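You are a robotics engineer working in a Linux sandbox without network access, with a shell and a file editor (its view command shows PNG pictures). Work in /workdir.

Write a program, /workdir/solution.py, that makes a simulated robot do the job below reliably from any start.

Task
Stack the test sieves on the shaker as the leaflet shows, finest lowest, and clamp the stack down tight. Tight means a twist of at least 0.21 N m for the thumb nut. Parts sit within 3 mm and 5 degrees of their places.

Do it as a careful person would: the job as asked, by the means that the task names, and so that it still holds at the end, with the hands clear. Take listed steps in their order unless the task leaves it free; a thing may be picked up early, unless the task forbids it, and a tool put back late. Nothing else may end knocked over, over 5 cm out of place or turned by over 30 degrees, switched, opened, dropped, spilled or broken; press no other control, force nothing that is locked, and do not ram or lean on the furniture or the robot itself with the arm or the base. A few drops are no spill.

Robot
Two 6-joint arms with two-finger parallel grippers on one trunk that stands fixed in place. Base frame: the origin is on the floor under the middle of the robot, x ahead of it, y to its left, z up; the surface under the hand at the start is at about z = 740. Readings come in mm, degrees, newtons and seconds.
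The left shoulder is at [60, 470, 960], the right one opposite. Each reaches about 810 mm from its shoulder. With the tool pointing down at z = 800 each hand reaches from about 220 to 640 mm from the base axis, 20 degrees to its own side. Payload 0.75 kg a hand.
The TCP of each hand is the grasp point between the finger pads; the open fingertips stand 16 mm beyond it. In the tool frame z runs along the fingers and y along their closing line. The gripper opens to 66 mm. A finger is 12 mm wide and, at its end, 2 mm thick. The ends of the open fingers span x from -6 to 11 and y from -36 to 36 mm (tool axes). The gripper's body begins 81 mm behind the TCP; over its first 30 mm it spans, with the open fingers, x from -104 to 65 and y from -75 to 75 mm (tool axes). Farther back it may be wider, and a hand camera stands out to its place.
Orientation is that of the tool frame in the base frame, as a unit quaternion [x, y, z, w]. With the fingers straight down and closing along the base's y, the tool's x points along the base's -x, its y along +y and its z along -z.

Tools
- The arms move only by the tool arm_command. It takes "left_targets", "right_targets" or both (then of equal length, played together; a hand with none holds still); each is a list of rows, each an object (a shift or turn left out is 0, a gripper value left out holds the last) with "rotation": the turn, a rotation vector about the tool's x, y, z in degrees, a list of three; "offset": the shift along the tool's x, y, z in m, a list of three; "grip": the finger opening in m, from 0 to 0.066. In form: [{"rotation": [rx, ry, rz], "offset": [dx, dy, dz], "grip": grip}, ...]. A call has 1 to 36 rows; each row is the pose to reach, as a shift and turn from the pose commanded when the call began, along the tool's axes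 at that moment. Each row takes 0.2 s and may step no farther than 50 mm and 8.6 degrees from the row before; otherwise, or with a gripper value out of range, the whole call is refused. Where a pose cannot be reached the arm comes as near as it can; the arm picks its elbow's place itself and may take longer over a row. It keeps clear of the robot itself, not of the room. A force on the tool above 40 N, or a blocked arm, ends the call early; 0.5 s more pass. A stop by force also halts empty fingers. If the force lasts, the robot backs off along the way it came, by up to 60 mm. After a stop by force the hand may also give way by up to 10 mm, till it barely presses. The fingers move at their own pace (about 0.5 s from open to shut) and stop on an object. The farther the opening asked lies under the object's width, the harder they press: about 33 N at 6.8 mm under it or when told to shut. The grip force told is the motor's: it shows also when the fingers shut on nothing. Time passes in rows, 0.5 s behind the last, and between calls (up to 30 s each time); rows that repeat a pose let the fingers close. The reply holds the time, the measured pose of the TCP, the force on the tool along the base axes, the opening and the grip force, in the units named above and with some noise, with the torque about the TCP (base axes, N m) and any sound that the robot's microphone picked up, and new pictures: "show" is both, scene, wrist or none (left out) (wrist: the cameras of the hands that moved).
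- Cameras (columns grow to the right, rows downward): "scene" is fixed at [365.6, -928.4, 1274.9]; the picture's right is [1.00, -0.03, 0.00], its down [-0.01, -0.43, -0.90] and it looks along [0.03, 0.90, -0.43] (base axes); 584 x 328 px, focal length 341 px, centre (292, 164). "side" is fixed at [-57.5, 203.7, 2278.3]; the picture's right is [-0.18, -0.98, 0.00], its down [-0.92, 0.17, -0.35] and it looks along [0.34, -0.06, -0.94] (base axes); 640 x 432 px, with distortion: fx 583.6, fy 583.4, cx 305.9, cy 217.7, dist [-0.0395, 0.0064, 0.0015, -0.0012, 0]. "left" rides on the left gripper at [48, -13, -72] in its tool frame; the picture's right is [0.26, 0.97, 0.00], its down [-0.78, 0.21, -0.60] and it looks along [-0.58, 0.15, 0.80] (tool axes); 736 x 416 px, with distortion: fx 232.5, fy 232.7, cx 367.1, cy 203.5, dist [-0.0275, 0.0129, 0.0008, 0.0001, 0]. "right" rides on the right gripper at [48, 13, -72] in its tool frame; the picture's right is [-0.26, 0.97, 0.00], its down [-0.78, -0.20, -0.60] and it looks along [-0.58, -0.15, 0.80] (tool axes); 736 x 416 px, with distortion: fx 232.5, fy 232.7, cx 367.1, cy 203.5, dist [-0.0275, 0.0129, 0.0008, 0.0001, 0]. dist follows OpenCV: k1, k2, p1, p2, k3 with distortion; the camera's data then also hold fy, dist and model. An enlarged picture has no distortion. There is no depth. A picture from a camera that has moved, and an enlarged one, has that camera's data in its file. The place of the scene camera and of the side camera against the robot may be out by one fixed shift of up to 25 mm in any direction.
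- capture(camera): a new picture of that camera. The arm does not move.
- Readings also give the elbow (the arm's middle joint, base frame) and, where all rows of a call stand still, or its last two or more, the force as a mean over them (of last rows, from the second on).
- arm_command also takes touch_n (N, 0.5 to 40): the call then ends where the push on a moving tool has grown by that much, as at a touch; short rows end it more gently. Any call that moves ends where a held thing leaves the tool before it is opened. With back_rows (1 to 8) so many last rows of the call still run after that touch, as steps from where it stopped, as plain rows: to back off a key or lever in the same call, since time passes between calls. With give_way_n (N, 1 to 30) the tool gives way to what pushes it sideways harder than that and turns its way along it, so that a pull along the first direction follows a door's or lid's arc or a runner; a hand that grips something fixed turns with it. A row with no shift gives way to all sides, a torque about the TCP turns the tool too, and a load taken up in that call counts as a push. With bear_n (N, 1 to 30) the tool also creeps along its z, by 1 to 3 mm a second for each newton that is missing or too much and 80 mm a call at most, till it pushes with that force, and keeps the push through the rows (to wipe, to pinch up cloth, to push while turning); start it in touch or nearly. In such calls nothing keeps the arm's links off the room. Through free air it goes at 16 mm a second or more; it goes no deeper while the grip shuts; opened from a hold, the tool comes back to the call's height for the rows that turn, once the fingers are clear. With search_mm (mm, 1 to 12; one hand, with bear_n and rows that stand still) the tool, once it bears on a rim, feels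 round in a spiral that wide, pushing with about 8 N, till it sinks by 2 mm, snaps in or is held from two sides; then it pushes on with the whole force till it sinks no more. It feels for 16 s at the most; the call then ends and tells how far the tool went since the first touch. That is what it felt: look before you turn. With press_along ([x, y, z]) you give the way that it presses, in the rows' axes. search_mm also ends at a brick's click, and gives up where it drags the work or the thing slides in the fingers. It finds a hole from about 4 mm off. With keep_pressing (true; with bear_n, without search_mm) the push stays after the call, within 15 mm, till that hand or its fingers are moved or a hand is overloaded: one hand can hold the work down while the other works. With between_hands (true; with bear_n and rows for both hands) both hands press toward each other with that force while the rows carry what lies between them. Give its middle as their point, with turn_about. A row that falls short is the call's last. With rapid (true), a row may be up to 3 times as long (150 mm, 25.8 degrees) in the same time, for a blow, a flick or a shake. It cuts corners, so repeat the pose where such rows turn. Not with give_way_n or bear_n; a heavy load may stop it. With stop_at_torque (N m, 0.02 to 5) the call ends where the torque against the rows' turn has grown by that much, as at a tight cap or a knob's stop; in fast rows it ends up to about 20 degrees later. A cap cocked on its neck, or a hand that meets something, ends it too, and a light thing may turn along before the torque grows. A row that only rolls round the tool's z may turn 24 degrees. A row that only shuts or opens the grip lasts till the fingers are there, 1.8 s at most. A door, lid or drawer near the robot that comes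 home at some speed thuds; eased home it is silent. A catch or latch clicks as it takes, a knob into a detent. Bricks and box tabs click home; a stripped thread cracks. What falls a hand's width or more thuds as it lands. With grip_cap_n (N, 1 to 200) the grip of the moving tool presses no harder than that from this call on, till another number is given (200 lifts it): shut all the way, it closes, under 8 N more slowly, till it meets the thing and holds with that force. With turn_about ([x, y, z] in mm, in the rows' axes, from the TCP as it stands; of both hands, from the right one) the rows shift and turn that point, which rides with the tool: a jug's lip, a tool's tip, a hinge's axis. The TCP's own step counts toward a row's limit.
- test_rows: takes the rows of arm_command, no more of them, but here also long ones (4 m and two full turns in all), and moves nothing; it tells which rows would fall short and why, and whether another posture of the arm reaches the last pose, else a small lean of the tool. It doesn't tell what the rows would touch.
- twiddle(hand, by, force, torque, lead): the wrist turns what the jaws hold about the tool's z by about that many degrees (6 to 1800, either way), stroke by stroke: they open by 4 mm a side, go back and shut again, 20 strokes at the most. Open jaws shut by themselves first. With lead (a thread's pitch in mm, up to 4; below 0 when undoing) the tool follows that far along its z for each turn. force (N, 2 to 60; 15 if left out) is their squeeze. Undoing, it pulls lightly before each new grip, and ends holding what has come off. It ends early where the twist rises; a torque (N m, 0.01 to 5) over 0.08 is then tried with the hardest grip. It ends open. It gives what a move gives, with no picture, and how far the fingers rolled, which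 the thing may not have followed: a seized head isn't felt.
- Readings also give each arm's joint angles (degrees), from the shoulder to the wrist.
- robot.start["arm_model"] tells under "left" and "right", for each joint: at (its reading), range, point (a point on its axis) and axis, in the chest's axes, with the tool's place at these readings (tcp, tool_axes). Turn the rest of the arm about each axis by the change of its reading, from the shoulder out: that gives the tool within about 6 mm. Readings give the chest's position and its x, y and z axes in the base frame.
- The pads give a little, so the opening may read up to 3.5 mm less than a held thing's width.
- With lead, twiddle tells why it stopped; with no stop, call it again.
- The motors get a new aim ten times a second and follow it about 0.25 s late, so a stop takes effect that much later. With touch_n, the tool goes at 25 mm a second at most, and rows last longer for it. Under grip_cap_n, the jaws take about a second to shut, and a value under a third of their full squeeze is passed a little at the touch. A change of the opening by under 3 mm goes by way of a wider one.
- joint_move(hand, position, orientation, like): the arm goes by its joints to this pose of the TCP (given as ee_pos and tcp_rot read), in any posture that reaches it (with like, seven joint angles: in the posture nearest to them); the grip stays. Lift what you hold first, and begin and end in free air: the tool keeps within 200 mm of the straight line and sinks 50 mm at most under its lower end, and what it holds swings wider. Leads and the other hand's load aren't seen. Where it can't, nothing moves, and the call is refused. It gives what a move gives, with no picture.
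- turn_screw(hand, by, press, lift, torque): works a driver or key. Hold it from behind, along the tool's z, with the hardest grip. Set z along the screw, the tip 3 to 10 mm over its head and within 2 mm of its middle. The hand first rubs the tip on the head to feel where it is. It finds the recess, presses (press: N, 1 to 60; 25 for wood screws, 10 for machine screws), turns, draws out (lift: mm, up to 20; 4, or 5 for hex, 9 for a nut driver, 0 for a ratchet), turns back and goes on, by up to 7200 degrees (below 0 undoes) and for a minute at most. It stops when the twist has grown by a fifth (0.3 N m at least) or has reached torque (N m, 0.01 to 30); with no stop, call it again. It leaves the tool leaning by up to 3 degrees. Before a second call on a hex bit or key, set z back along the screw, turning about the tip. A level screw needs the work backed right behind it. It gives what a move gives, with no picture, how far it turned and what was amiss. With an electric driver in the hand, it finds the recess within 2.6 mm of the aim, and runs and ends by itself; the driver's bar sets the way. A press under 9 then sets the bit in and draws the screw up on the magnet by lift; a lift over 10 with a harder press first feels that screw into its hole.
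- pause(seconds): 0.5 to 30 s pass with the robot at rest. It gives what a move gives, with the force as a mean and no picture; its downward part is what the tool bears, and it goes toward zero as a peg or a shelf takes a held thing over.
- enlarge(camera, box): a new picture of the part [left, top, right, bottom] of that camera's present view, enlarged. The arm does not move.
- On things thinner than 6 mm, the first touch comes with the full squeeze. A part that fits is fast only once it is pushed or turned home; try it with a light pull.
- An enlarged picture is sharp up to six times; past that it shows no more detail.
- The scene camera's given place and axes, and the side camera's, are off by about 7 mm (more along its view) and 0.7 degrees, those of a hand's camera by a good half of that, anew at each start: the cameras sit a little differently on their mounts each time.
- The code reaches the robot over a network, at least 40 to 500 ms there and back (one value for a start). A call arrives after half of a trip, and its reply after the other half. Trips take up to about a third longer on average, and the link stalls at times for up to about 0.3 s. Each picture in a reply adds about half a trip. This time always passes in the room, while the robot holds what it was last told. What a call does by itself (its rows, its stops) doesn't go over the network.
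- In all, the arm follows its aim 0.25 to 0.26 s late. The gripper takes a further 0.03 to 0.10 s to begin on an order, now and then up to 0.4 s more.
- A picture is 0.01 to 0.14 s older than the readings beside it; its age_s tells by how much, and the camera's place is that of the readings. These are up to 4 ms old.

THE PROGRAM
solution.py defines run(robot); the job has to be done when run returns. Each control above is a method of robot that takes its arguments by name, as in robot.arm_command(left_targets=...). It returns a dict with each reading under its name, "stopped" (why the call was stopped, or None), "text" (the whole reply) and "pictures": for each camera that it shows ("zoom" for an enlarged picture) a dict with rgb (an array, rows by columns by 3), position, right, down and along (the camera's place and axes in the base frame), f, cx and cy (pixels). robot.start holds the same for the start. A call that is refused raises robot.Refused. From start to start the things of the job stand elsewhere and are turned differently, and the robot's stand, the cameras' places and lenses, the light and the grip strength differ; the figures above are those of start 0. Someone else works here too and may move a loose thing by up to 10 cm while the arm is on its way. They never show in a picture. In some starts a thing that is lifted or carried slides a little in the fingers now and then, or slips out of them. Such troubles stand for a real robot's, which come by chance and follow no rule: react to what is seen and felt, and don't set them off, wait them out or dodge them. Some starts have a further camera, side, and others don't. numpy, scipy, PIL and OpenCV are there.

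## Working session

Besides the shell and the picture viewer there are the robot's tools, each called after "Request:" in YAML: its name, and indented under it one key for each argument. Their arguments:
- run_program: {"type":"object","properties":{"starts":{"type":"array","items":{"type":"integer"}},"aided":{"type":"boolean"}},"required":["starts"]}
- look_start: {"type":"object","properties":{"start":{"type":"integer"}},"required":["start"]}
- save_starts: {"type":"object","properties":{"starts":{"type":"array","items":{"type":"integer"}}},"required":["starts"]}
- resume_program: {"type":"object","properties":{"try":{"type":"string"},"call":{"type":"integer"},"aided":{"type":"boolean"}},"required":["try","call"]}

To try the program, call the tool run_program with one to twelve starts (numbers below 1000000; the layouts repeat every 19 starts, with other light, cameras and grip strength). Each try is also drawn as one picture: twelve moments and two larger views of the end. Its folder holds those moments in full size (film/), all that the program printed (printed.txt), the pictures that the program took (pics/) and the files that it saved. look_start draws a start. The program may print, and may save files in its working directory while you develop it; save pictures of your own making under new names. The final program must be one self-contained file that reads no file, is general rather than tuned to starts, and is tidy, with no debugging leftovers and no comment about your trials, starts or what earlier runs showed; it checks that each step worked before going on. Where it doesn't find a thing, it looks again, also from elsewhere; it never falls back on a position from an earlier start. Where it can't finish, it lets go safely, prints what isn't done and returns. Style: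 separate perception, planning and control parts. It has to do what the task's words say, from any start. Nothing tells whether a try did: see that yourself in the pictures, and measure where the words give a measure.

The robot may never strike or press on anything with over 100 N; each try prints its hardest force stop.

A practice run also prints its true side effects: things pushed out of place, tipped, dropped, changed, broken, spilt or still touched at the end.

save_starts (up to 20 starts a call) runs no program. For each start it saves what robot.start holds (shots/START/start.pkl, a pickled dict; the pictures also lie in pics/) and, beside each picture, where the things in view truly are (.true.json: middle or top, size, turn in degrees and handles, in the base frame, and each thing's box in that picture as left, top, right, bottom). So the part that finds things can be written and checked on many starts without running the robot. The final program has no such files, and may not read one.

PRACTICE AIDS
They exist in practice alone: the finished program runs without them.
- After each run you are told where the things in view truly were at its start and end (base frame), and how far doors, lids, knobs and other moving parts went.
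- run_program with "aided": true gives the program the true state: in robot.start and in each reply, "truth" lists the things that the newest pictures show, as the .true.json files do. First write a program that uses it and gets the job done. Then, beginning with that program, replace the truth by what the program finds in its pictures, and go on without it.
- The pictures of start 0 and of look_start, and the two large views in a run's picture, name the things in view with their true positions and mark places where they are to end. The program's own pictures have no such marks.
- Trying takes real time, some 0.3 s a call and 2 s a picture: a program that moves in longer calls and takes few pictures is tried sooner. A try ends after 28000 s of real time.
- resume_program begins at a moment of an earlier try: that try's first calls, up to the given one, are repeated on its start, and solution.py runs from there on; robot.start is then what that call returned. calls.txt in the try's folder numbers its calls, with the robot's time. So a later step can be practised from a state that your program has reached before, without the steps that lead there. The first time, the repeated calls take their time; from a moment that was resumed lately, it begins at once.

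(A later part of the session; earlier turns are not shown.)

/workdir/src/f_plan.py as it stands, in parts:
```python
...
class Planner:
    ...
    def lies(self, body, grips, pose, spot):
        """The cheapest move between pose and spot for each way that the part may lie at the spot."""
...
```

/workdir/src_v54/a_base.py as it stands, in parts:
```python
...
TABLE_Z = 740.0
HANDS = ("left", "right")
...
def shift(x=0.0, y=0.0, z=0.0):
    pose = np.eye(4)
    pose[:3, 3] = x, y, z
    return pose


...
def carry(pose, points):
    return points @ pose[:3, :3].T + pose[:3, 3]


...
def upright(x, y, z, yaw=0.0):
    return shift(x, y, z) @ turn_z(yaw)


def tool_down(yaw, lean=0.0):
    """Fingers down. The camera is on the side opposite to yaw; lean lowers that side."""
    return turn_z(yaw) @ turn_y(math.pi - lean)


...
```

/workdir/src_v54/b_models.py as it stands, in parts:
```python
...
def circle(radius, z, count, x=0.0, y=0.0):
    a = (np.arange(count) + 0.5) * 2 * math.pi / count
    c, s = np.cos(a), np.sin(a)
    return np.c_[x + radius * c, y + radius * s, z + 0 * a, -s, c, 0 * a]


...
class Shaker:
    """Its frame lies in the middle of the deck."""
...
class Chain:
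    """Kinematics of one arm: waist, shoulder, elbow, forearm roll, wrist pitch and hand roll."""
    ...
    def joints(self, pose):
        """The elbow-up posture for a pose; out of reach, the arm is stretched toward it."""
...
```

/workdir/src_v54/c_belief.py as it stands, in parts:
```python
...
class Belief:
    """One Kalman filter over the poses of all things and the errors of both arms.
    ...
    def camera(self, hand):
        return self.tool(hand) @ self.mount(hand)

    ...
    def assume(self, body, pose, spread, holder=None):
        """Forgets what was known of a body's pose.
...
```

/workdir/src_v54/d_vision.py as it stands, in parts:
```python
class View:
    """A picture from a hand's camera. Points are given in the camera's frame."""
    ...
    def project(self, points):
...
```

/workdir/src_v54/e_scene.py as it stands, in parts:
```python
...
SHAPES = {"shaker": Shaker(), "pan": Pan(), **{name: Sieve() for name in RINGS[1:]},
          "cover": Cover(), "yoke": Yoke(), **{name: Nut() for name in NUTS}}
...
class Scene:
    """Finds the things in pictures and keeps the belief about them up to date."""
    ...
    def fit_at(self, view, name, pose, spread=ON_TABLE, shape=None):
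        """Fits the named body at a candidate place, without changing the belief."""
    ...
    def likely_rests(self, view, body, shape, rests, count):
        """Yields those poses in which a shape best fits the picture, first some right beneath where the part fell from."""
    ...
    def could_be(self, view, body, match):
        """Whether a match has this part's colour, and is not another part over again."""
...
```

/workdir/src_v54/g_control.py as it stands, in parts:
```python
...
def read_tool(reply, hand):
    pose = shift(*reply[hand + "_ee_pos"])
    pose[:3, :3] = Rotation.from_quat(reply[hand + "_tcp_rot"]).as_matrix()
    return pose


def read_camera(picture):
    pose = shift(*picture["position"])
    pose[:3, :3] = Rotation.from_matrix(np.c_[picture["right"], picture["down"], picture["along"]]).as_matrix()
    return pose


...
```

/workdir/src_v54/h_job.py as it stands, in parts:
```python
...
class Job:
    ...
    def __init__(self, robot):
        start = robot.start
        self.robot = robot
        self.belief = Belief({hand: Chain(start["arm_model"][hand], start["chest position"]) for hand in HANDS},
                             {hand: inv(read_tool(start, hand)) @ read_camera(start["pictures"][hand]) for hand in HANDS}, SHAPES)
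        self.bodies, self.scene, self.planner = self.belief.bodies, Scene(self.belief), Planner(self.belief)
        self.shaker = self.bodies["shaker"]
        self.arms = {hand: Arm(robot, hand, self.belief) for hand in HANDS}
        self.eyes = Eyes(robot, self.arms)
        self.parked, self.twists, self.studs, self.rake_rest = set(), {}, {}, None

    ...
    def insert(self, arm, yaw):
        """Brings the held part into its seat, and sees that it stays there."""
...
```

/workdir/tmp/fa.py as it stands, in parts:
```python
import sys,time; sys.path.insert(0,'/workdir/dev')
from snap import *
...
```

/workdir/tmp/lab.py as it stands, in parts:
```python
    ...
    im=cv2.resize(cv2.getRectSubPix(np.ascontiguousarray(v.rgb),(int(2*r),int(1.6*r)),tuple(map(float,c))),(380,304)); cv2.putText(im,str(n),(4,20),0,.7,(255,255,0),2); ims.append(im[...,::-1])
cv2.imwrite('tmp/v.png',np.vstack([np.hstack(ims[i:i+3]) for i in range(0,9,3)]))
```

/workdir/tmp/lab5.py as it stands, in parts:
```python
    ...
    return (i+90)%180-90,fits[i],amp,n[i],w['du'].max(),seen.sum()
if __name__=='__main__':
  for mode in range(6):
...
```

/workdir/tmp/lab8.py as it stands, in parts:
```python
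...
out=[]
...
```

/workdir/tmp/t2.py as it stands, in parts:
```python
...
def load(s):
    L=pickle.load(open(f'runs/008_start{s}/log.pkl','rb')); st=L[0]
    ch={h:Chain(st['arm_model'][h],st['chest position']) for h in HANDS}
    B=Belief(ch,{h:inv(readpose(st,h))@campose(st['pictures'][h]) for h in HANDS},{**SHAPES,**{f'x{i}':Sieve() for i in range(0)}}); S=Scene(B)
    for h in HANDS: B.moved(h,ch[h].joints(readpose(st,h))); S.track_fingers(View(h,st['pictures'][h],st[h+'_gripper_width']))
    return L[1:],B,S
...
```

Request:
run_program:
  starts: [3001,3002,3003,3004,3005,3006,3007,3008,3009,3010]

```text
start 3001: the program ran to its end; ended at 1274 s after 840 calls; force stops 0; side effects: none; picture: runs/054_start3001/film.png
truly, at the start (base frame, mm): catch pan middle [477.0, 316.0, 752.0], turned -119.0 degrees; test sieve middle [393.0, -102.0, 752.0], turned 134.0 degrees; test sieve middle [394.0, 195.0, 752.0], turned -25.0 degrees; test sieve middle [638.0, -221.0, 752.0], turned 57.0 degrees; test sieve middle [629.0, 249.0, 752.0], turned -88.0 degrees; test sieve middle [481.0, -247.0, 752.0], turned -73.0 degrees; test sieve middle [362.0, 388.0, 752.0], turned 96.0 degrees; test sieve middle [517.0, -128.0, 752.0], turned 27.0 degrees; sieve cover middle [524.0, 487.0, 753.0], turned 44.0 degrees; clamp yoke middle [607.0, -403.0, 747.0], turned -179.0 degrees; thumb nut middle [420.0, 5.0, 749.0], turned -109.0 degrees; thumb nut middle [362.0, 41.0, 749.0], turned 159.0 degrees
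truly, at the end (base frame, mm): catch pan middle [540.0, 40.0, 798.0], turned -165.0 degrees; test sieve middle [539.0, 40.0, 816.0], turned 87.0 degrees; test sieve middle [539.0, 39.0, 834.0], turned -92.0 degrees; test sieve middle [539.0, 39.0, 852.0], turned 91.0 degrees; test sieve middle [539.0, 39.0, 870.0], turned -89.0 degrees; test sieve middle [539.0, 40.0, 887.0], turned -89.0 degrees; test sieve middle [538.0, 39.0, 905.0], turned -92.0 degrees; test sieve middle [538.0, 39.0, 923.0], turned 90.0 degrees; sieve cover middle [539.0, 39.0, 943.0], turned -60.0 degrees; clamp yoke middle [540.0, 40.0, 965.0], turned 90.0 degrees; thumb nut middle [540.0, -38.0, 981.0], turned -73.0 degrees; thumb nut middle [540.0, 118.0, 981.0], turned 98.0 degrees
Trying again: the green is not where it was.
Trying again: the green is not where it was.
Trying again: the green does not reach its place as it lies in the fingers.
The sieves are stacked and clamped; the nuts bore 0.43 and 0.40 N m.

start 3002: the program ran to its end; ended at 2046 s after 1094 calls; force stops 0; side effects: none; picture: runs/054_start3002/film.png
truly, at the start (base frame, mm): catch pan middle [408.0, 396.0, 752.0], turned 129.0 degrees; test sieve middle [492.0, -106.0, 752.0], turned -23.0 degrees; test sieve middle [334.0, 263.0, 752.0], turned -137.0 degrees; test sieve middle [560.0, -237.0, 752.0], turned 145.0 degrees; test sieve middle [585.0, 254.0, 752.0], turned -15.0 degrees; test sieve middle [380.0, -232.0, 752.0], turned 4.0 degrees; test sieve middle [461.0, 272.0, 752.0], turned -30.0 degrees; test sieve middle [341.0, 77.0, 752.0], turned -62.0 degrees; sieve cover middle [551.0, 438.0, 753.0], turned 21.0 degrees; clamp yoke middle [444.0, -386.0, 747.0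], turned 144.0 degrees; thumb nut middle [621.0, 71.0, 749.0], turned -150.0 degrees; thumb nut middle [302.0, -266.0, 749.0], turned -118.0 degrees
truly, at the end (base frame, mm): catch pan middle [491.0, 90.0, 798.0], turned 25.0 degrees; test sieve middle [490.0, 89.0, 816.0], turned -86.0 degrees; test sieve middle [490.0, 89.0, 834.0], turned 91.0 degrees; test sieve middle [489.0, 88.0, 852.0], turned 90.0 degrees; test sieve middle [489.0, 88.0, 870.0], turned 88.0 degrees; test sieve middle [489.0, 88.0, 887.0], turned 88.0 degrees; test sieve middle [489.0, 88.0, 905.0], turned 88.0 degrees; test sieve middle [489.0, 89.0, 923.0], turned -92.0 degrees; sieve cover middle [489.0, 90.0, 943.0], turned 6.0 degrees; clamp yoke middle [490.0, 90.0, 965.0], turned -91.0 degrees; thumb nut middle [306.0, -98.0, 749.0], turned -92.0 degrees; thumb nut middle [290.0, -254.0, 756.0], turned -100.0 degrees
Trying again: the orange does not reach its place as it lies in the fingers.
Trying again: the right arm stopped: stopped in row 7 (right hand): the held thing left the tool; the commanded pose is now the measured one.
Trying again: the second nut is not to be seen.
Trying again: the second nut is not to be seen.
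Trying again: the second nut is not to be seen.
Trying again: the second nut is not to be seen.
Trying again: the second nut is not to be found.
Trying again: the second nut is not to be found.
Trying again: the second nut is not to be found.
Trying again: the second nut is not to be found.
Not finished: the second nut is not to be found. Left: first nut not in place, second nut not in place, first nut not tight, second nut not tight.

start 3003: the program ran to its end; ended at 1045 s after 649 calls; force stops 0; side effects: none; picture: runs/054_start3003/film.png
truly, at the start (base frame, mm): catch pan middle [561.0, 424.0, 752.0], turned -82.0 degrees; test sieve middle [433.0, -159.0, 752.0], turned -3.0 degrees; test sieve middle [402.0, 238.0, 752.0], turned -73.0 degrees; test sieve middle [536.0, -298.0, 752.0], turned -116.0 degrees; test sieve middle [589.0, 242.0, 752.0], turned 178.0 degrees; test sieve middle [331.0, -304.0, 752.0], turned -87.0 degrees; test sieve middle [419.0, 382.0, 752.0], turned 171.0 degrees; test sieve middle [639.0, -103.0, 752.0], turned 55.0 degrees; sieve cover middle [459.0, 537.0, 753.0], turned 42.0 degrees; clamp yoke middle [464.0, -491.0, 747.0], turned -19.0 degrees; thumb nut middle [372.0, -10.0, 749.0], turned -112.0 degrees; thumb nut middle [348.0, 107.0, 749.0], turned -180.0 degrees
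truly, at the end (base frame, mm): catch pan middle [490.0, 39.0, 798.0], turned -157.0 degrees; test sieve middle [491.0, 39.0, 816.0], turned -91.0 degrees; test sieve middle [492.0, 39.0, 834.0], turned 88.0 degrees; test sieve middle [492.0, 39.0, 852.0], turned -90.0 degrees; test sieve middle [492.0, 38.0, 870.0], turned 89.0 degrees; test sieve middle [492.0, 38.0, 887.0], turned 88.0 degrees; test sieve middle [491.0, 38.0, 905.0], turned -93.0 degrees; test sieve middle [491.0, 38.0, 923.0], turned 90.0 degrees; sieve cover middle [490.0, 39.0, 943.0], turned -62.0 degrees; clamp yoke middle [489.0, 39.0, 965.0], turned 90.0 degrees; thumb nut middle [490.0, -38.0, 981.0], turned -121.0 degrees; thumb nut middle [490.0, 118.0, 981.0], turned 152.0 degrees
Trying again: the pan is not where it was.
The sieves are stacked and clamped; the nuts bore 0.47 and 0.51 N m.

start 3004: the program ran to its end; ended at 1127 s after 636 calls; force stops 0; side effects: none; picture: runs/054_start3004/film.png
truly, at the start (base frame, mm): catch pan middle [529.0, 547.0, 752.0], turned -15.0 degrees; test sieve middle [345.0, 2.0, 752.0], turned -102.0 degrees; test sieve middle [447.0, 427.0, 752.0], turned 150.0 degrees; test sieve middle [556.0, -125.0, 752.0], turned -99.0 degrees; test sieve middle [589.0, 408.0, 752.0], turned 153.0 degrees; test sieve middle [352.0, -109.0, 752.0], turned -99.0 degrees; test sieve middle [405.0, 563.0, 752.0], turned 121.0 degrees; test sieve middle [463.0, -1.0, 752.0], turned 2.0 degrees; sieve cover middle [578.0, 681.0, 753.0], turned 101.0 degrees; clamp yoke middle [413.0, -275.0, 747.0], turned 69.0 degrees; thumb nut middle [315.0, 209.0, 749.0], turned 157.0 degrees; thumb nut middle [307.0, 304.0, 749.0],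 turned 69.0 degrees
truly, at the end (base frame, mm): catch pan middle [490.0, 191.0, 798.0], turned -105.0 degrees; test sieve middle [490.0, 191.0, 816.0], turned -88.0 degrees; test sieve middle [491.0, 192.0, 834.0], turned 91.0 degrees; test sieve middle [490.0, 192.0, 852.0], turned -87.0 degrees; test sieve middle [490.0, 192.0, 870.0], turned 90.0 degrees; test sieve middle [491.0, 192.0, 887.0], turned -89.0 degrees; test sieve middle [491.0, 192.0, 905.0], turned 90.0 degrees; test sieve middle [490.0, 192.0, 923.0], turned 92.0 degrees; sieve cover middle [490.0, 192.0, 943.0], turned 41.0 degrees; clamp yoke middle [489.0, 191.0, 965.0], turned 90.0 degrees; thumb nut middle [490.0, 112.0, 981.0], turned 85.0 degrees; thumb nut middle [490.0, 268.0, 981.0], turned 61.0 degrees
Trying again: the left arm stopped: stopped in row 3 (left hand): the held thing left the tool; the commanded pose is now the measured one.
The sieves are stacked and clamped; the nuts bore 0.42 and 0.47 N m.

start 3005: the program ran to its end; ended at 1274 s after 703 calls; force stops 0; side effects: none; picture: runs/054_start3005/film.png
truly, at the start (base frame, mm): catch pan middle [501.0, 372.0, 752.0], turned 35.0 degrees; test sieve middle [379.0, -148.0, 752.0], turned 30.0 degrees; test sieve middle [349.0, 175.0, 752.0], turned 37.0 degrees; test sieve middle [698.0, -174.0, 752.0], turned -161.0 degrees; test sieve middle [607.0, 191.0, 752.0], turned -119.0 degrees; test sieve middle [413.0, -315.0, 752.0], turned -46.0 degrees; test sieve middle [339.0, 415.0, 752.0], turned -72.0 degrees; test sieve middle [536.0, -167.0, 752.0], turned 149.0 degrees; sieve cover middle [462.0, 505.0, 753.0], turned 129.0 degrees; clamp yoke middle [589.0, -385.0, 747.0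], turned 24.0 degrees; thumb nut middle [331.0, -47.0, 749.0], turned 71.0 degrees; thumb nut middle [354.0, 50.0, 749.0], turned 173.0 degrees
truly, at the end (base frame, mm): catch pan middle [491.0, 40.0, 798.0], turned -84.0 degrees; test sieve middle [491.0, 39.0, 816.0], turned 89.0 degrees; test sieve middle [491.0, 39.0, 834.0], turned 88.0 degrees; test sieve middle [491.0, 40.0, 852.0], turned 88.0 degrees; test sieve middle [491.0, 40.0, 870.0], turned -90.0 degrees; test sieve middle [491.0, 40.0, 887.0], turned -90.0 degrees; test sieve middle [490.0, 40.0, 905.0], turned 89.0 degrees; test sieve middle [490.0, 40.0, 923.0], turned 91.0 degrees; sieve cover middle [489.0, 41.0, 943.0], turned 39.0 degrees; clamp yoke middle [489.0, 39.0, 965.0], turned 90.0 degrees; thumb nut middle [490.0, -38.0, 981.0], turned 63.0 degrees; thumb nut middle [490.0, 118.0, 981.0], turned 164.0 degrees
The sieves are stacked and clamped; the nuts bore 0.37 and 0.46 N m.

start 3006: the program ran to its end; ended at 1226 s after 720 calls; force stops 0; side effects: none; picture: runs/054_start3006/film.png
truly, at the start (base frame, mm): catch pan middle [573.0, 351.0, 752.0], turned 81.0 degrees; test sieve middle [291.0, 99.0, 752.0], turned -125.0 degrees; test sieve middle [343.0, 441.0, 752.0], turned 53.0 degrees; test sieve middle [373.0, -80.0, 752.0], turned 95.0 degrees; test sieve middle [586.0, 241.0, 752.0], turned -23.0 degrees; test sieve middle [445.0, -310.0, 752.0], turned 90.0 degrees; test sieve middle [445.0, 251.0, 752.0], turned -116.0 degrees; test sieve middle [636.0, -135.0, 752.0], turned -128.0 degrees; sieve cover middle [528.0, 486.0, 753.0], turned 72.0 degrees; clamp yoke middle [423.0, -469.0, 747.0], turned 35.0 degrees; thumb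 nut middle [323.0, 194.0, 749.0], turned -132.0 degrees; thumb nut middle [482.0, -159.0, 749.0], turned 89.0 degrees
truly, at the end (base frame, mm): catch pan middle [490.0, 40.0, 798.0], turned -169.0 degrees; test sieve middle [491.0, 40.0, 816.0], turned 90.0 degrees; test sieve middle [491.0, 39.0, 834.0], turned 91.0 degrees; test sieve middle [491.0, 39.0, 852.0], turned 87.0 degrees; test sieve middle [490.0, 39.0, 870.0], turned -90.0 degrees; test sieve middle [490.0, 40.0, 887.0], turned -90.0 degrees; test sieve middle [490.0, 40.0, 905.0], turned -89.0 degrees; test sieve middle [489.0, 40.0, 923.0], turned -92.0 degrees; sieve cover middle [489.0, 39.0, 943.0], turned -3.0 degrees; clamp yoke middle [489.0, 39.0, 965.0], turned 90.0 degrees; thumb nut middle [490.0, 118.0, 981.0], turned 172.0 degrees; thumb nut middle [490.0, -38.0, 981.0], turned 52.0 degrees
Trying again: the left arm stopped: stopped (left hand): the held thing left the tool; the commanded pose is now the measured one.
Trying again: the pan is not in the hand.
Trying again: the orange does not sit in its place.
The sieves are stacked and clamped; the nuts bore 0.48 and 0.50 N m.

start 3007: the program ran to its end; ended at 1336 s after 680 calls; force stops 0; side effects: none; picture: runs/054_start3007/film.png
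truly, at the start (base frame, mm): catch pan middle [514.0, 487.0, 752.0], turned 2.0 degrees; test sieve middle [341.0, 112.0, 752.0], turned 70.0 degrees; test sieve middle [465.0, 353.0, 752.0], turned -162.0 degrees; test sieve middle [356.0, -337.0, 752.0], turned -61.0 degrees; test sieve middle [351.0, 299.0, 752.0], turned -160.0 degrees; test sieve middle [345.0, -157.0, 752.0], turned -78.0 degrees; test sieve middle [373.0, 520.0, 752.0], turned 130.0 degrees; test sieve middle [603.0, -6.0, 752.0], turned 171.0 degrees; sieve cover middle [574.0, 613.0, 753.0], turned 66.0 degrees; clamp yoke middle [545.0, -204.0, 747.0], turned -41.0 degrees; thumb nut middle [604.0, 296.0, 749.0], turned 76.0 degrees; thumb nut middle [397.0, -59.0, 749.0], turned 170.0 degrees
truly, at the end (base frame, mm): catch pan middle [489.0, 140.0, 798.0], turned -88.0 degrees; test sieve middle [490.0, 140.0, 816.0], turned 91.0 degrees; test sieve middle [489.0, 140.0, 834.0], turned 91.0 degrees; test sieve middle [489.0, 141.0, 852.0], turned -89.0 degrees; test sieve middle [489.0, 141.0, 870.0], turned -91.0 degrees; test sieve middle [489.0, 140.0, 887.0], turned -89.0 degrees; test sieve middle [489.0, 139.0, 905.0], turned 88.0 degrees; test sieve middle [489.0, 140.0, 923.0], turned -87.0 degrees; sieve cover middle [490.0, 140.0, 943.0], turned 7.0 degrees; clamp yoke middle [490.0, 141.0, 965.0], turned 90.0 degrees; thumb nut middle [490.0, 218.0, 981.0], turned 22.0 degrees; thumb nut middle [490.0, 62.0, 981.0], turned 161.0 degrees
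The sieves are stacked and clamped; the nuts bore 0.46 and 0.41 N m.

start 3008: the program ran to its end; ended at 1089 s after 683 calls; force stops 0; side effects: none; picture: runs/054_start3008/film.png
truly, at the start (base frame, mm): catch pan middle [578.0, 234.0, 752.0], turned -61.0 degrees; test sieve middle [412.0, -146.0, 752.0], turned -138.0 degrees; test sieve middle [447.0, 265.0, 752.0], turned -170.0 degrees; test sieve middle [584.0, -241.0, 752.0], turned -5.0 degrees; test sieve middle [332.0, 69.0, 752.0], turned -71.0 degrees; test sieve middle [374.0, -273.0, 752.0], turned -97.0 degrees; test sieve middle [340.0, 268.0, 752.0], turned -178.0 degrees; test sieve middle [629.0, -107.0, 752.0], turned 138.0 degrees; sieve cover middle [556.0, 516.0, 753.0], turned 57.0 degrees; clamp yoke middle [496.0, -358.0, 747.0], turned -4.0 degrees; thumb nut middle [602.0, 30.0, 749.0], turned -158.0 degrees; thumb nut middle [291.0, -52.0, 749.0], turned -120.0 degrees
truly, at the end (base frame, mm): catch pan middle [490.0, 39.0, 798.0], turned 90.0 degrees; test sieve middle [490.0, 39.0, 816.0], turned 92.0 degrees; test sieve middle [491.0, 39.0, 834.0], turned -89.0 degrees; test sieve middle [491.0, 38.0, 852.0], turned -88.0 degrees; test sieve middle [491.0, 38.0, 870.0], turned -91.0 degrees; test sieve middle [492.0, 38.0, 887.0], turned 91.0 degrees; test sieve middle [492.0, 38.0, 905.0], turned -92.0 degrees; test sieve middle [491.0, 39.0, 923.0], turned 88.0 degrees; sieve cover middle [491.0, 39.0, 943.0], turned 42.0 degrees; clamp yoke middle [491.0, 39.0, 965.0], turned 90.0 degrees; thumb nut middle [490.0, -38.0, 981.0], turned 151.0 degrees; thumb nut middle [490.0, 118.0, 981.0], turned -116.0 degrees
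Trying again: something holds up the left arm.
Trying again: the first nut lies otherwise than it seemed.
The sieves are stacked and clamped; the nuts bore 0.47 and 0.56 N m.

start 3009: the program ran to its end; ended at 1079 s after 645 calls; force stops 0; side effects: none; picture: runs/054_start3009/film.png
truly, at the start (base frame, mm): catch pan middle [547.0, 415.0, 752.0], turned 109.0 degrees; test sieve middle [304.0, -15.0, 752.0], turned -114.0 degrees; test sieve middle [387.0, 238.0, 752.0], turned 159.0 degrees; test sieve middle [622.0, -201.0, 752.0], turned -137.0 degrees; test sieve middle [586.0, 271.0, 752.0], turned 30.0 degrees; test sieve middle [318.0, -232.0, 752.0], turned 5.0 degrees; test sieve middle [342.0, 499.0, 752.0], turned -119.0 degrees; test sieve middle [617.0, -76.0, 752.0], turned 106.0 degrees; sieve cover middle [513.0, 531.0, 753.0], turned 80.0 degrees; clamp yoke middle [447.0, -384.0, 747.0], turned -16.0 degrees; thumb nut middle [419.0, -62.0, 749.0], turned 155.0 degrees; thumb nut middle [399.0, -210.0, 749.0], turned -137.0 degrees
truly, at the end (base frame, mm): catch pan middle [490.0, 90.0, 798.0], turned 34.0 degrees; test sieve middle [491.0, 90.0, 816.0], turned 91.0 degrees; test sieve middle [491.0, 90.0, 834.0], turned -89.0 degrees; test sieve middle [490.0, 91.0, 852.0], turned -90.0 degrees; test sieve middle [490.0, 91.0, 870.0], turned 90.0 degrees; test sieve middle [491.0, 90.0, 887.0], turned 91.0 degrees; test sieve middle [491.0, 90.0, 905.0], turned 89.0 degrees; test sieve middle [490.0, 89.0, 923.0], turned 88.0 degrees; sieve cover middle [490.0, 89.0, 943.0], turned 20.0 degrees; clamp yoke middle [490.0, 89.0, 965.0], turned 89.0 degrees; thumb nut middle [490.0, 168.0, 981.0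], turned 146.0 degrees; thumb nut middle [490.0, 12.0, 981.0], turned 154.0 degrees
The sieves are stacked and clamped; the nuts bore 0.46 and 0.44 N m.

start 3010: the program ran to its end; ended at 1286 s after 671 calls; force stops 0; side effects: none; picture: runs/054_start3010/film.png
truly, at the start (base frame, mm): catch pan middle [411.0, 390.0, 752.0], turned 22.0 degrees; test sieve middle [418.0, -134.0, 752.0], turned 87.0 degrees; test sieve middle [329.0, 213.0, 752.0], turned 2.0 degrees; test sieve middle [584.0, -279.0, 752.0], turned -99.0 degrees; test sieve middle [484.0, 263.0, 752.0], turned 71.0 degrees; test sieve middle [319.0, -268.0, 752.0], turned -178.0 degrees; test sieve middle [337.0, 82.0, 752.0], turned 104.0 degrees; test sieve middle [564.0, -158.0, 752.0], turned -69.0 degrees; sieve cover middle [561.0, 401.0, 753.0], turned 13.0 degrees; clamp yoke middle [395.0, -382.0, 747.0], turned 22.0 degrees; thumb nut middle [362.0, -54.0, 749.0], turned 23.0 degrees; thumb nut middle [308.0, -188.0, 749.0], turned 132.0 degrees
truly, at the end (base frame, mm): catch pan middle [490.0, 40.0, 798.0], turned 111.0 degrees; test sieve middle [490.0, 39.0, 816.0], turned 92.0 degrees; test sieve middle [490.0, 39.0, 834.0], turned 90.0 degrees; test sieve middle [490.0, 40.0, 852.0], turned -91.0 degrees; test sieve middle [490.0, 41.0, 870.0], turned 91.0 degrees; test sieve middle [489.0, 41.0, 887.0], turned 91.0 degrees; test sieve middle [489.0, 40.0, 905.0], turned 91.0 degrees; test sieve middle [490.0, 40.0, 923.0], turned -91.0 degrees; sieve cover middle [490.0, 41.0, 943.0], turned -16.0 degrees; clamp yoke middle [490.0, 41.0, 965.0], turned 90.0 degrees; thumb nut middle [490.0, 118.0, 981.0], turned -16.0 degrees;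 thumb nut middle [490.0, -38.0, 981.0], turned 48.0 degrees
The sieves are stacked and clamped; the nuts bore 0.38 and 0.39 N m.
```

```bash
cd /workdir; cmp solution.py tmp/solution_v54.py && echo same; ls runs/054_start3002 runs/054_start3002/film; ls runs/054_start3002/pics | wc -l; grep -n -i "left the tool\|thud" runs/054_start3002/calls.txt | cut -c1-200 | head; sed -n 1,3p runs/054_start3002/calls.txt | cut -c1-200
```

```text
same
runs/054_start3002:
calls.txt
film
film.png
pics
printed.txt
solution.py

runs/054_start3002/film:
00_0s.png
01_52s.png
02_101s.png
03_178s.png
04_296s.png
05_461s.png
06_743s.png
07_922s.png
08_1150s.png
09_1417s.png
10_1752s.png
11_2046s.png
774
1 1.0 s joint_move
2 4.2 s arm_command
3 5.1 s joint_move
```

View /workdir/runs/054_start3002/film.png

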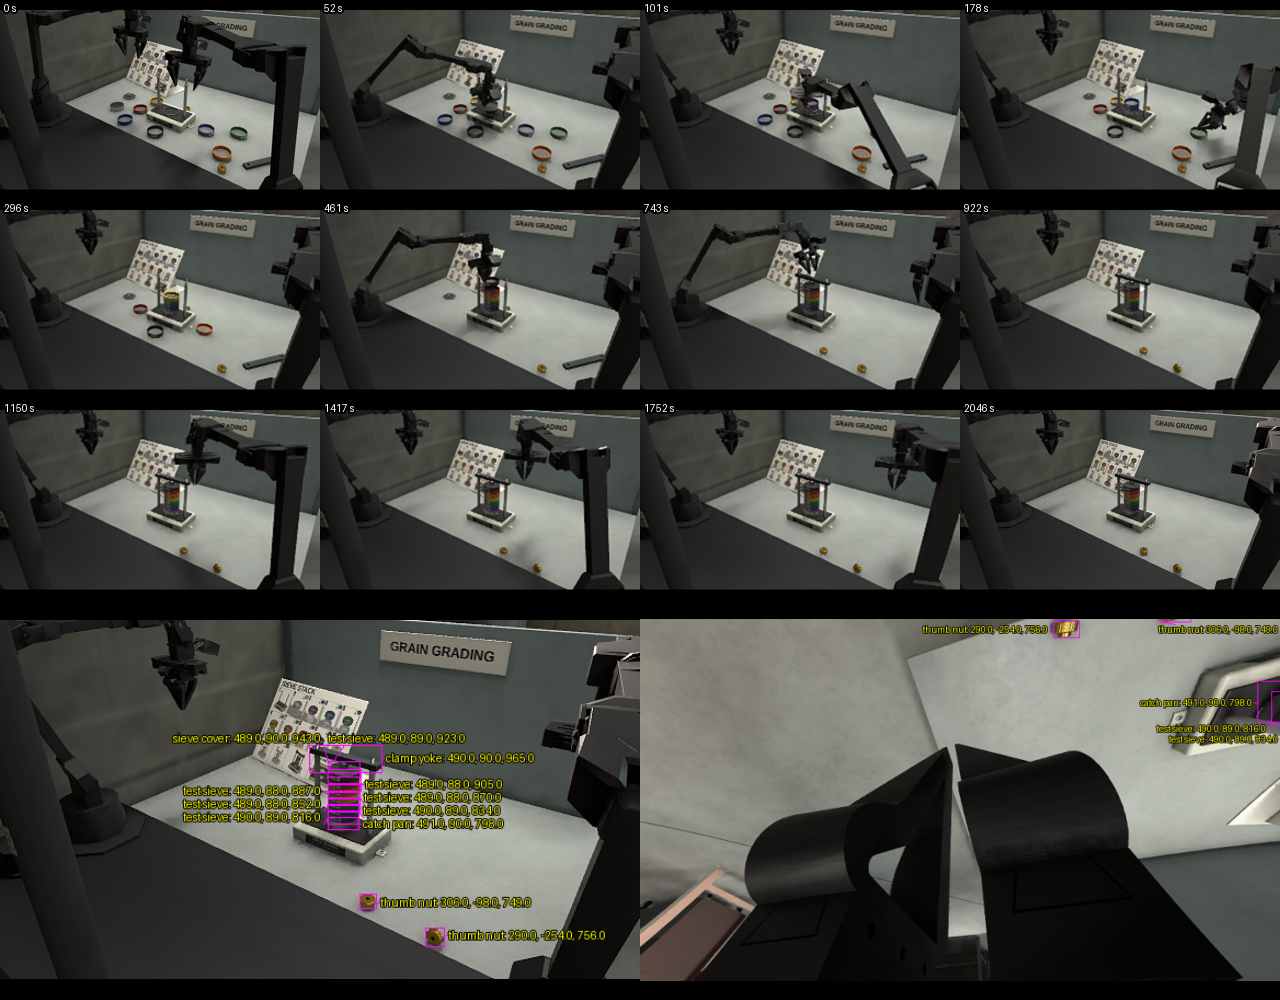

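View /workdir/runs/054_start3010/film.png

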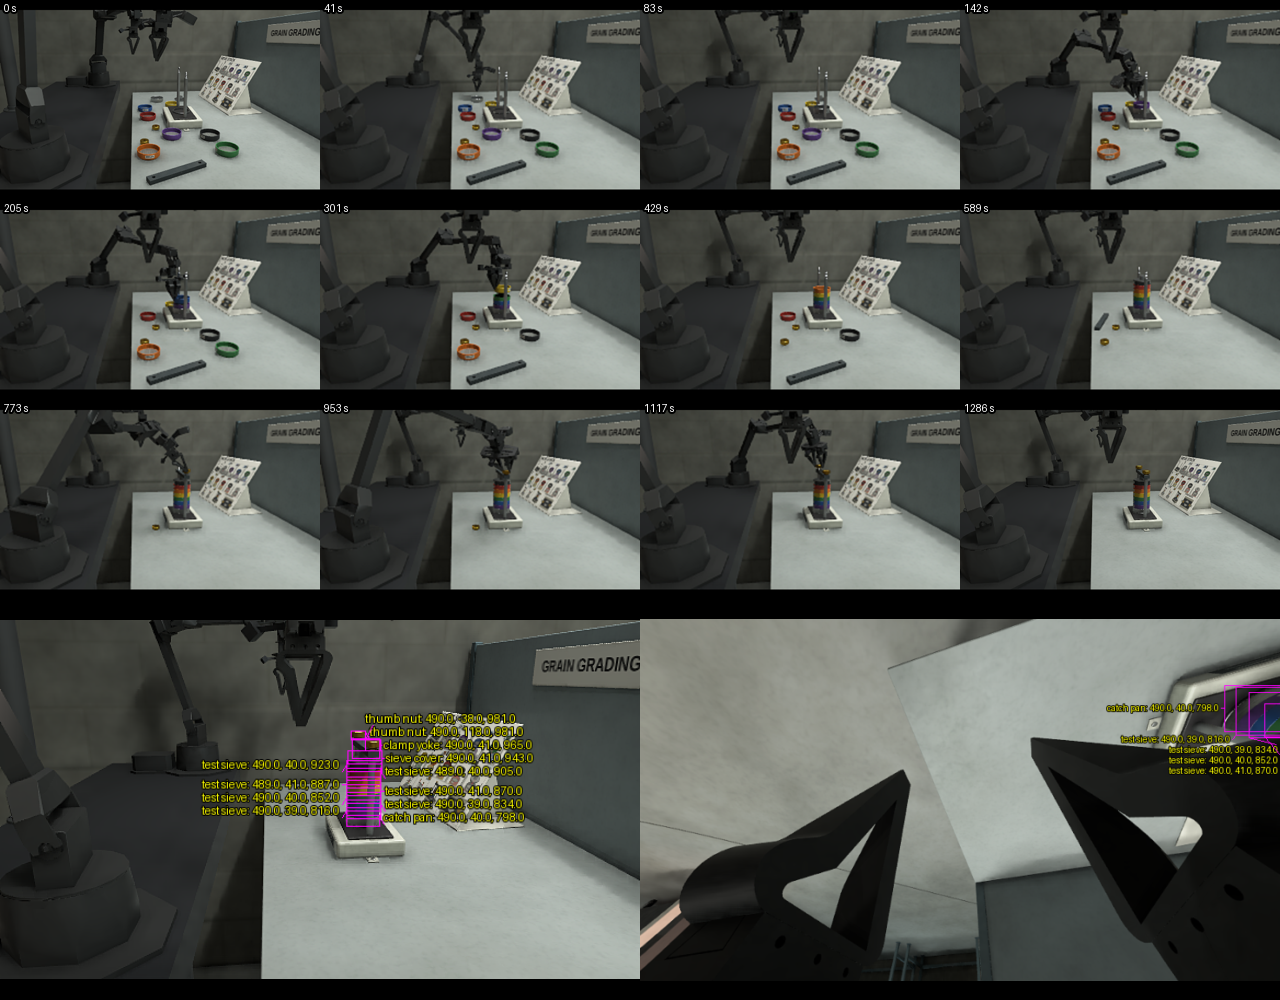

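Request:
save_starts:
  starts: [3002]

```text
shots/3002: start.pkl, pics/000_scene.true.json, pics/000_right.true.json, pics/000_left.true.json, pics/000_side.true.json
```

```bash
cd /workdir; ls runs/054_start3002/pics | sed -n '1,6p;290,330p' | tr '\n' ' '; echo; f=$(ls runs/054_start3002/pics/*.json | sed -n 160p); echo $f; cat $f; echo; awk '$2>760 && $2<930' runs/054_start3002/calls.txt | cut -c1-60 | tr '\n' ';' | cut -c1-2500; echo; grep -n "class Eyes" -A62 src/g_control.py; grep -n "class View" -A50 src/d_vision.py
```

```text
000_left.json 000_left.png 000_right.json 000_right.png 000_scene.json 000_scene.png 322_zoom.png 325_zoom.json 325_zoom.png 329_zoom.json 329_zoom.png 332_zoom.json 332_zoom.png 335_zoom.json 335_zoom.png 345_zoom.json 345_zoom.png 347_zoom.json 347_zoom.png 349_zoom.json 349_zoom.png 352_zoom.json 352_zoom.png 354_zoom.json 354_zoom.png 357_zoom.json 357_zoom.png 361_zoom.json 361_zoom.png 363_zoom.json 363_zoom.png 366_zoom.json 366_zoom.png 371_zoom.json 371_zoom.png 383_zoom.json 383_zoom.png 385_zoom.json 385_zoom.png 387_zoom.json 387_zoom.png 390_zoom.json 390_zoom.png 399_zoom.json 399_zoom.png 401_zoom.json 401_zoom.png 
runs/054_start3002/pics/383_zoom.json
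{"position": [477.2, 167.2, 1045.5], "right": [0.9648, -0.2512, -0.0789], "down": [-0.1435, -0.7529, 0.6424], "along": [-0.2207, -0.6084, -0.7623], "f": 406.2, "cx": 252.5, "cy": 279.3, "age_s": 0.043}
553 760.6 s joint_move;554 761.5 s joint_move;555 761.7 s enlarge;556 762.7 s joint_move;557 764.3 s arm_command;558 765.5 s arm_command;559 765.6 s enlarge;560 768.6 s arm_command;561 769.5 s joint_move;562 769.6 s enlarge;563 770.8 s arm_command;564 772.2 s arm_command;565 777.8 s arm_command;566 778.0 s enlarge;567 785.5 s arm_command;568 785.6 s enlarge;569 793.8 s arm_command;570 793.9 s enlarge;571 801.8 s arm_command;572 801.9 s enlarge;573 809.8 s arm_command;574 809.9 s enlarge;575 817.2 s arm_command;576 817.4 s enlarge;577 825.1 s arm_command;578 825.2 s enlarge;579 831.2 s arm_command;580 831.3 s enlarge;581 838.2 s arm_command;582 838.3 s enlarge;583 843.9 s arm_command;584 844.0 s enlarge;585 851.0 s arm_command;586 851.2 s enlarge;587 858.1 s arm_command;588 858.3 s enlarge;589 866.3 s arm_command;590 869.7 s arm_command;591 869.9 s enlarge;592 872.0 s arm_command;593 872.2 s enlarge;594 876.0 s arm_command;595 876.2 s enlarge;596 878.2 s arm_command;597 878.4 s enlarge;598 880.6 s arm_command;599 882.6 s arm_command;600 882.8 s enlarge;601 885.1 s arm_command;602 885.2 s enlarge;603 888.0 s arm_command;604 888.2 s enlarge;605 890.2 s arm_command;606 890.3 s enlarge;607 894.0 s arm_command;608 896.3 s arm_command;609 896.5 s enlarge;610 898.6 s arm_command;611 898.8 s enlarge;612 900.9 s arm_command;613 902.9 s arm_command;614 903.1 s enlarge;615 905.1 s arm_command;616 905.2 s enlarge;617 907.2 s arm_command;618 910.5 s arm_command;619 910.7 s enlarge;620 913.0 s arm_command;621 913.2 s enlarge;622 917.1 s arm_command;623 917.2 s enlarge;624 919.6 s arm_command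;625 919.7 s enlarge;626 922.2 s arm_command;627 924.3 s arm_command;628 924.5 s enlarge;629 926.5 s arm_command;630 926.7 s enlarge;631 929.5 s arm_command;632 929.7 s enlarge;

189:class Eyes:
190-    """Takes pictures with the hands' cameras."""
191-    AHEAD = (160, 0, 576, 235)
192-
193-    def __init__(self, robot, arms):
194-        self.robot, self.arms = robot, arms
195-        self.lenses = {hand: View(hand, robot.start["pictures"][hand], arms[hand].opening) for hand in HANDS}
196-
197-    def picture(self, hand, box=None):
198-        arm = self.arms[hand]
199-        if box is None:
200-            picture = self.robot.capture(camera=hand)["pictures"][hand]
201-        else:
202-            picture = self.robot.enlarge(camera=hand, box=[int(round(edge)) for edge in box])["pictures"]["zoom"]
203-        arm.stand_at(read_camera(picture) @ inv(arm.belief.mounts[hand]))
204-        return View(hand, picture, arm.opening)
205-
206-    def on(self, hand, *bodies):
207-        """An enlarged picture that takes in these bodies."""
208-        lens, belief = self.lenses[hand], self.arms[hand].belief
209-        points = np.vstack([carry(belief.sight(hand, body)[0], body.shape.stencil[:, :3] - (0, 0, depth))
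210-                            for body in bodies for depth in (0, body.shape.height)])
211-        pixels = np.clip(lens.project(points), 0, lens.size)
212-        low, high = pixels.min(0) - 16, pixels.max(0) + 16
213-        least = points[:, 2].min() / lens.focal[0]
214-        size = lens.size * np.clip(((high - low) / lens.size).max(), min(0.25 / least, 0.6), 1)
215-        corner = np.clip((low + high - size) / 2, 0, lens.size - size)
216-        return self.picture(hand, [*corner, *(corner + size)] if size[0] < 0.9 * lens.size[0] else None)
217-
218-
1:class View:
2-    """A picture from a hand's camera. Points are given in the camera's frame."""
3-
4-    def __init__(self, hand, picture, opening):
5-        self.hand, self.rgb, self.opening = hand, np.asarray(picture["rgb"]), opening
6-        self.size = np.array(self.rgb.shape[1::-1])
7-        self.focal = np.array([picture["f"], picture.get("fy", picture["f"])])
8-        self.centre = np.array([picture["cx"], picture["cy"]]) - 0.5
9-        self.dist = picture.get("dist", np.zeros(5))
10-        self.tone = 16 * np.sqrt(self.rgb.astype(np.float32) + 8)
11-        self.fields = {}
12-
13-    def project(self, points):
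14-        flat = np.clip(points[..., :2] / np.maximum(points[..., 2:], 1e-3), -3, 3)
15-        x, y = flat[..., 0], flat[..., 1]
16-        k1, k2, p1, p2, k3 = self.dist
17-        r = x * x + y * y
18-        scale = 1 + r * (k1 + r * (k2 + r * k3))
19-        return self.centre + self.focal * np.stack([x * scale + 2 * p1 * x * y + p2 * (r + 2 * x * x),
20-                                                    y * scale + 2 * p2 * x * y + p1 * (r + 2 * y * y)], -1)
21-
22-    def contains(self, points, border=4):
23-        pixels = self.project(points)
24-        return ((pixels > border) & (pixels < self.size - 1 - border)).all(-1) & (points[..., 2] > 10)
25-
26-    def field(self, blur):
27-        if blur not in self.fields:
28-            self.fields[blur] = cv2.GaussianBlur(edge_field(self.tone), (0, 0), blur)
29-        return self.fields[blur]
30-
31-    def nearest_edges(self, pixels, normals, spread):
32-        """For each pixel, the offset along its normal to the likeliest edge, and that edge's weight."""
33-        width = int(2.5 * spread) + 1
34-        across = pixels[:, None] + np.arange(-width - 4, width + 5)[:, None] * normals[:, None]
35-        along = (normals[:, ::-1] * (1, -1))[:, None]
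36-        profile = sum(sample(self.tone, across + k * along) for k in range(-2, 3)) / 5
37-        slope = norm(gaussian_filter1d(profile, 0.9, axis=1, order=1), axis=-1)[:, 3:-3]
38-        before, here, after = slope[:, :-2], slope[:, 1:-1], slope[:, 2:]
39-        peak = (here >= before) & (here > after) & (here > 1.2)
40-        offset = np.arange(-width, width + 1) + peak * (before - after) / (2 * np.minimum(before - 2 * here + after, -1e-6))
41-        weight = peak * here / (here + 4) * np.exp(-0.5 * (offset / spread) ** 2)
42-        best = np.arange(len(pixels)), weight.argmax(1)
43-        return offset[best], weight[best]
44-
45-
46-def sample(image, pixels):
47-    return cv2.remap(image, pixels.astype(np.float32), None, cv2.INTER_LINEAR, borderMode=cv2.BORDER_REPLICATE)
48-
49-
50-def edge_field(tone):
51-    """Edge strength, from 0 to 1, as a vector at twice the angle of the edge's normal."""
```

```bash
cd /workdir; cat > tmp/rim.py <<'E'
import sys,time; sys.path.insert(0,'/workdir/dev')
from lib import *
start=pickle.load(open('shots/3002/start.pkl','rb'))
def look(n,hand='right'):
    p=json.load(open(f'runs/054_start3002/pics/{n:03d}_zoom.json')); p['rgb']=cv2.imread(f'runs/054_start3002/pics/{n:03d}_zoom.png')[...,::-1].copy()
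    B=Belief({h: Chain(start["arm_model"][h], start["chest position"]) for h in HANDS},{h: inv(read_tool(start, h)) @ read_camera(start["pictures"][h]) for h in HANDS}, SHAPES)
    for h in HANDS: B.postures[h]=B.chains[h].joints(shift(320,430*(1 if h=='left' else -1),1080)@tool_down(0)); B.openings[h]=4
    B.postures[hand]=B.chains[hand].joints(read_camera(p)@inv(B.mounts[hand]))
    B.cov*=0.02
    B.assume(B.bodies['shaker'],upright(490,90,TABLE_Z+Shaker.height),(1,1,1,.1,.1,.1))
    return View(hand,p,4),B
if __name__=='__main__':
  ims=[]
  for n in (566,568,570,572,574,576,578,580,582,584,586,588):
    v,B=look(n); S=Scene(B); b=B.bodies['second nut']; b.fell=upright(310,-240,800)
    L=S.lies(b); im=v.rgb[...,::-1].copy(); eye=B.camera(v.hand); out=[]
    for shape,rests in L.items():
        for k,pose in enumerate(S.likely_rests(v,b,shape,rests,17)):
            u=v.project(carry(inv(eye),pose[:3,3])); cv2.circle(im,tuple(np.rint(u).astype(int)),3,{Nut:(255,0,0),NutOnRim:(0,0,255),NutOnHead:(0,255,0)}[type(shape)],-1)
            if norm(pose[:2,3]-(290,-254))<45:
                m=S.fit_at(v,b.name,pose,S.FALLEN,shape); out.append('%s#%d %.2f/%.2f %s'%(type(shape).__name__,k,m.score,m.share,S.could_be(v,b,m)))
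    print(n,eye[:3,3],out,flush=True); cv2.putText(im,str(n),(4,30),0,1,(0,255,255),2); ims.append(cv2.resize(im,(490,277)))
  cv2.imwrite('tmp/v.png',np.vstack([np.hstack(ims[i:i+3]) for i in range(0,12,3)]))
E
timeout 280 python tmp/rim.py
```

```text
566 [324.07  57.77 828.83] ['Nut#15 -inf/0.00 False']
Traceback (most recent call last):
  File "/workdir/tmp/rim.py", line 15, in <module>
    v,B=look(n); S=Scene(B); b=B.bodies['second nut']; b.fell=upright(310,-240,800)
        ~~~~^^^
  File "/workdir/tmp/rim.py", line 5, in look
    p=json.load(open(f'runs/054_start3002/pics/{n:03d}_zoom.json')); p['rgb']=cv2.imread(f'runs/054_start3002/pics/{n:03d}_zoom.png')[...,::-1].copy()
                ~~~~^^^^^^^^^^^^^^^^^^^^^^^^^^^^^^^^^^^^^^^^^^^^^^
FileNotFoundError: [Errno 2] No such file or directory: 'runs/054_start3002/pics/568_zoom.json'
```

View /workdir/tmp/v.png

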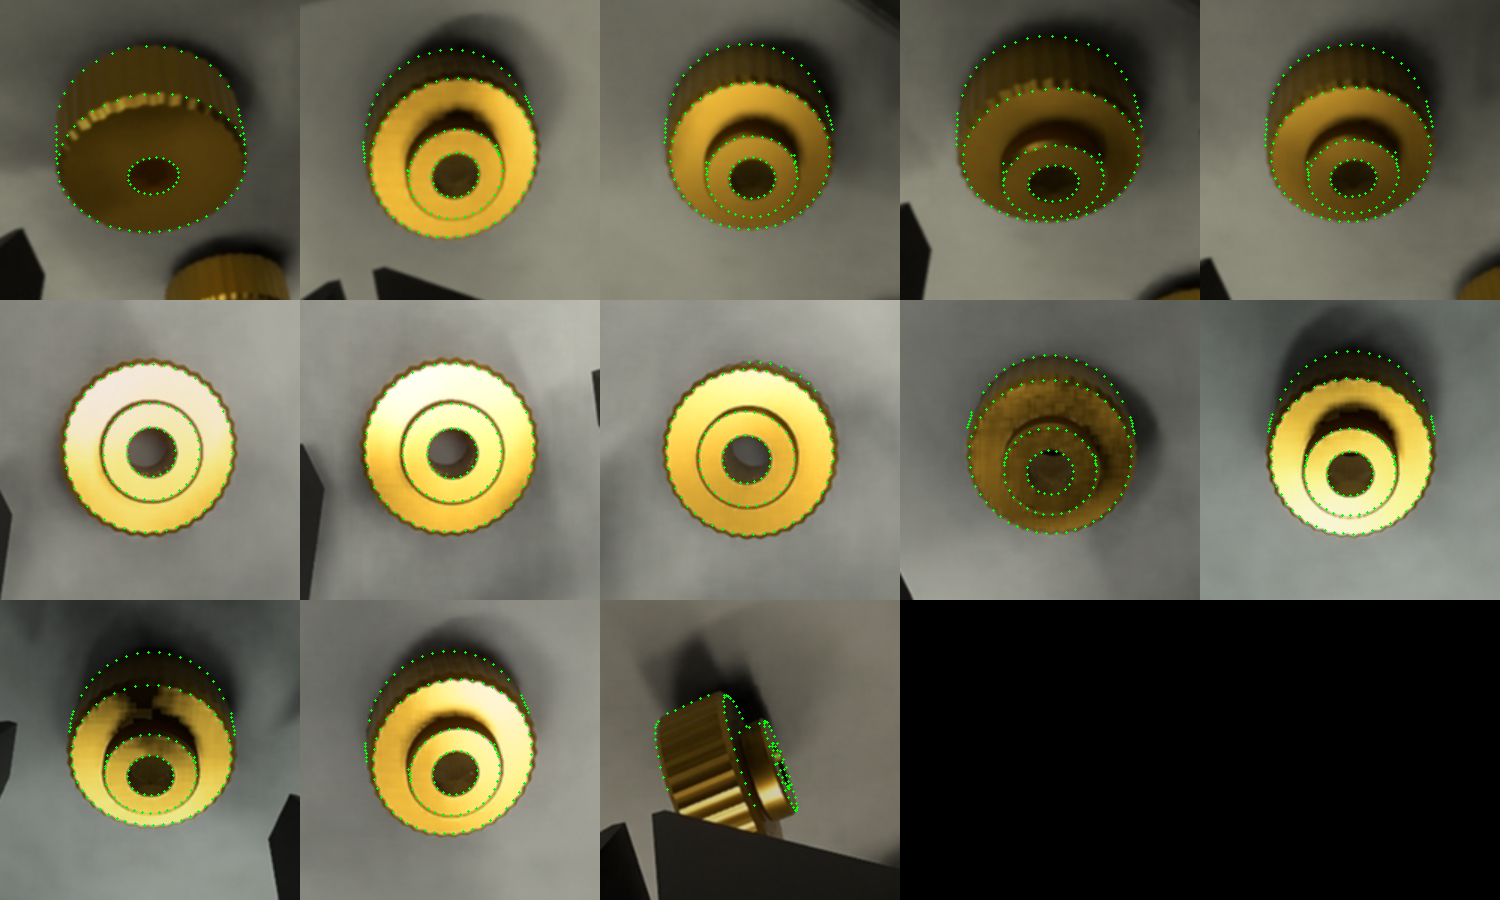

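```bash
cd /workdir; ls runs/054_start3002/pics/*.json | sed 's/.*\///; s/_zoom.json//' | sort -n | awk '$1+0>535 && $1+0<680' | tr '\n' ' '; echo; python - <<'E'
import json,glob
for n in range(545,600):
    for f in glob.glob(f'/workdir/runs/054_start3002/pics/{n:03d}_*.json'):
        p=json.load(open(f)); print(n,p['position'],p['f'])
E
```

```text
542 544 547 551 553 559 563 566 574 577 578 580 581 584 585 592 596 599 601 604 608 611 615 618 620 622 624 626 628 631 633 635 637 639 642 644 647 649 652 654 656 658 661 663 666 668 671 673 675 677 
547 [415.1, -343.5, 847.4] 305.6
551 [413.8, -344.4, 851.4] 282.3
553 [271.5, -31.6, 849.3] 282.3
559 [272.4, -23.9, 859.3] 326.6
563 [341.3, 85.0, 857.1] 381.4
566 [339.8, 86.8, 829.0] 354.7
574 [338.0, 86.8, 830.8] 326.6
577 [484.4, 176.6, 1073.0] 327.8
578 [456.3, -159.6, 1065.2] 633.1
580 [484.6, 176.5, 1073.1] 327.8
581 [251.9, -1.6, 1065.1] 803.8
584 [484.8, 172.4, 1054.0] 327.8
585 [251.8, -1.7, 1065.4] 826.1
592 [486.1, 174.2, 1062.8] 381.4
596 [343.0, 232.4, 1009.8] 555.2
599 [296.7, 13.8, 995.1] 647.9
```

```bash
cd /workdir; python - <<'E'
import json,glob
for n in range(600,700):
    for f in glob.glob(f'/workdir/runs/054_start3002/pics/{n:03d}_*.json'):
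        p=json.load(open(f)); print(n,[round(x) for x in p['position']],round(p['f']),end='; ')
E
```

```text
601 [311, -350, 839] 382; 604 [310, -352, 810] 381; 608 [309, -352, 815] 381; 611 [359, -260, 920] 381; 615 [280, -106, 1130] 405; 618 [343, -109, 1110] 405; 620 [277, -285, 1131] 405; 622 [373, -290, 1112] 405; 624 [270, -75, 1113] 405; 626 [337, -73, 1089] 405; 628 [273, -258, 1113] 405; 631 [367, -253, 1094] 405; 633 [275, -136, 1120] 405; 635 [344, -143, 1102] 405; 637 [276, -316, 1125] 405; 639 [372, -323, 1103] 405; 642 [377, 121, 1117] 405; 644 [282, 120, 1149] 405; 647 [283, 479, 1136] 405; 649 [372, 481, 1116] 405; 652 [280, -289, 1129] 405; 654 [374, -292, 1112] 405; 656 [281, -107, 1130] 405; 658 [345, -110, 1111] 405; 661 [371, 308, 1118] 405; 663 [277, 305, 1140] 405; 666 [377, -470, 1113] 405; 668 [280, -466, 1132] 405; 671 [366, 87, 1094] 405; 673 [270, 86, 1122] 405; 675 [267, 446, 1118] 405; 677 [364, 447, 1095] 405; 681 [270, -255, 1116] 405; 683 [365, -255, 1093] 405; 685 [270, -77, 1114] 405; 687 [337, -74, 1092] 405; 690 [365, 273, 1095] 405; 692 [266, 272, 1120] 405; 695 [367, -435, 1094] 405; 697 [271, -440, 1114] 405; 
```

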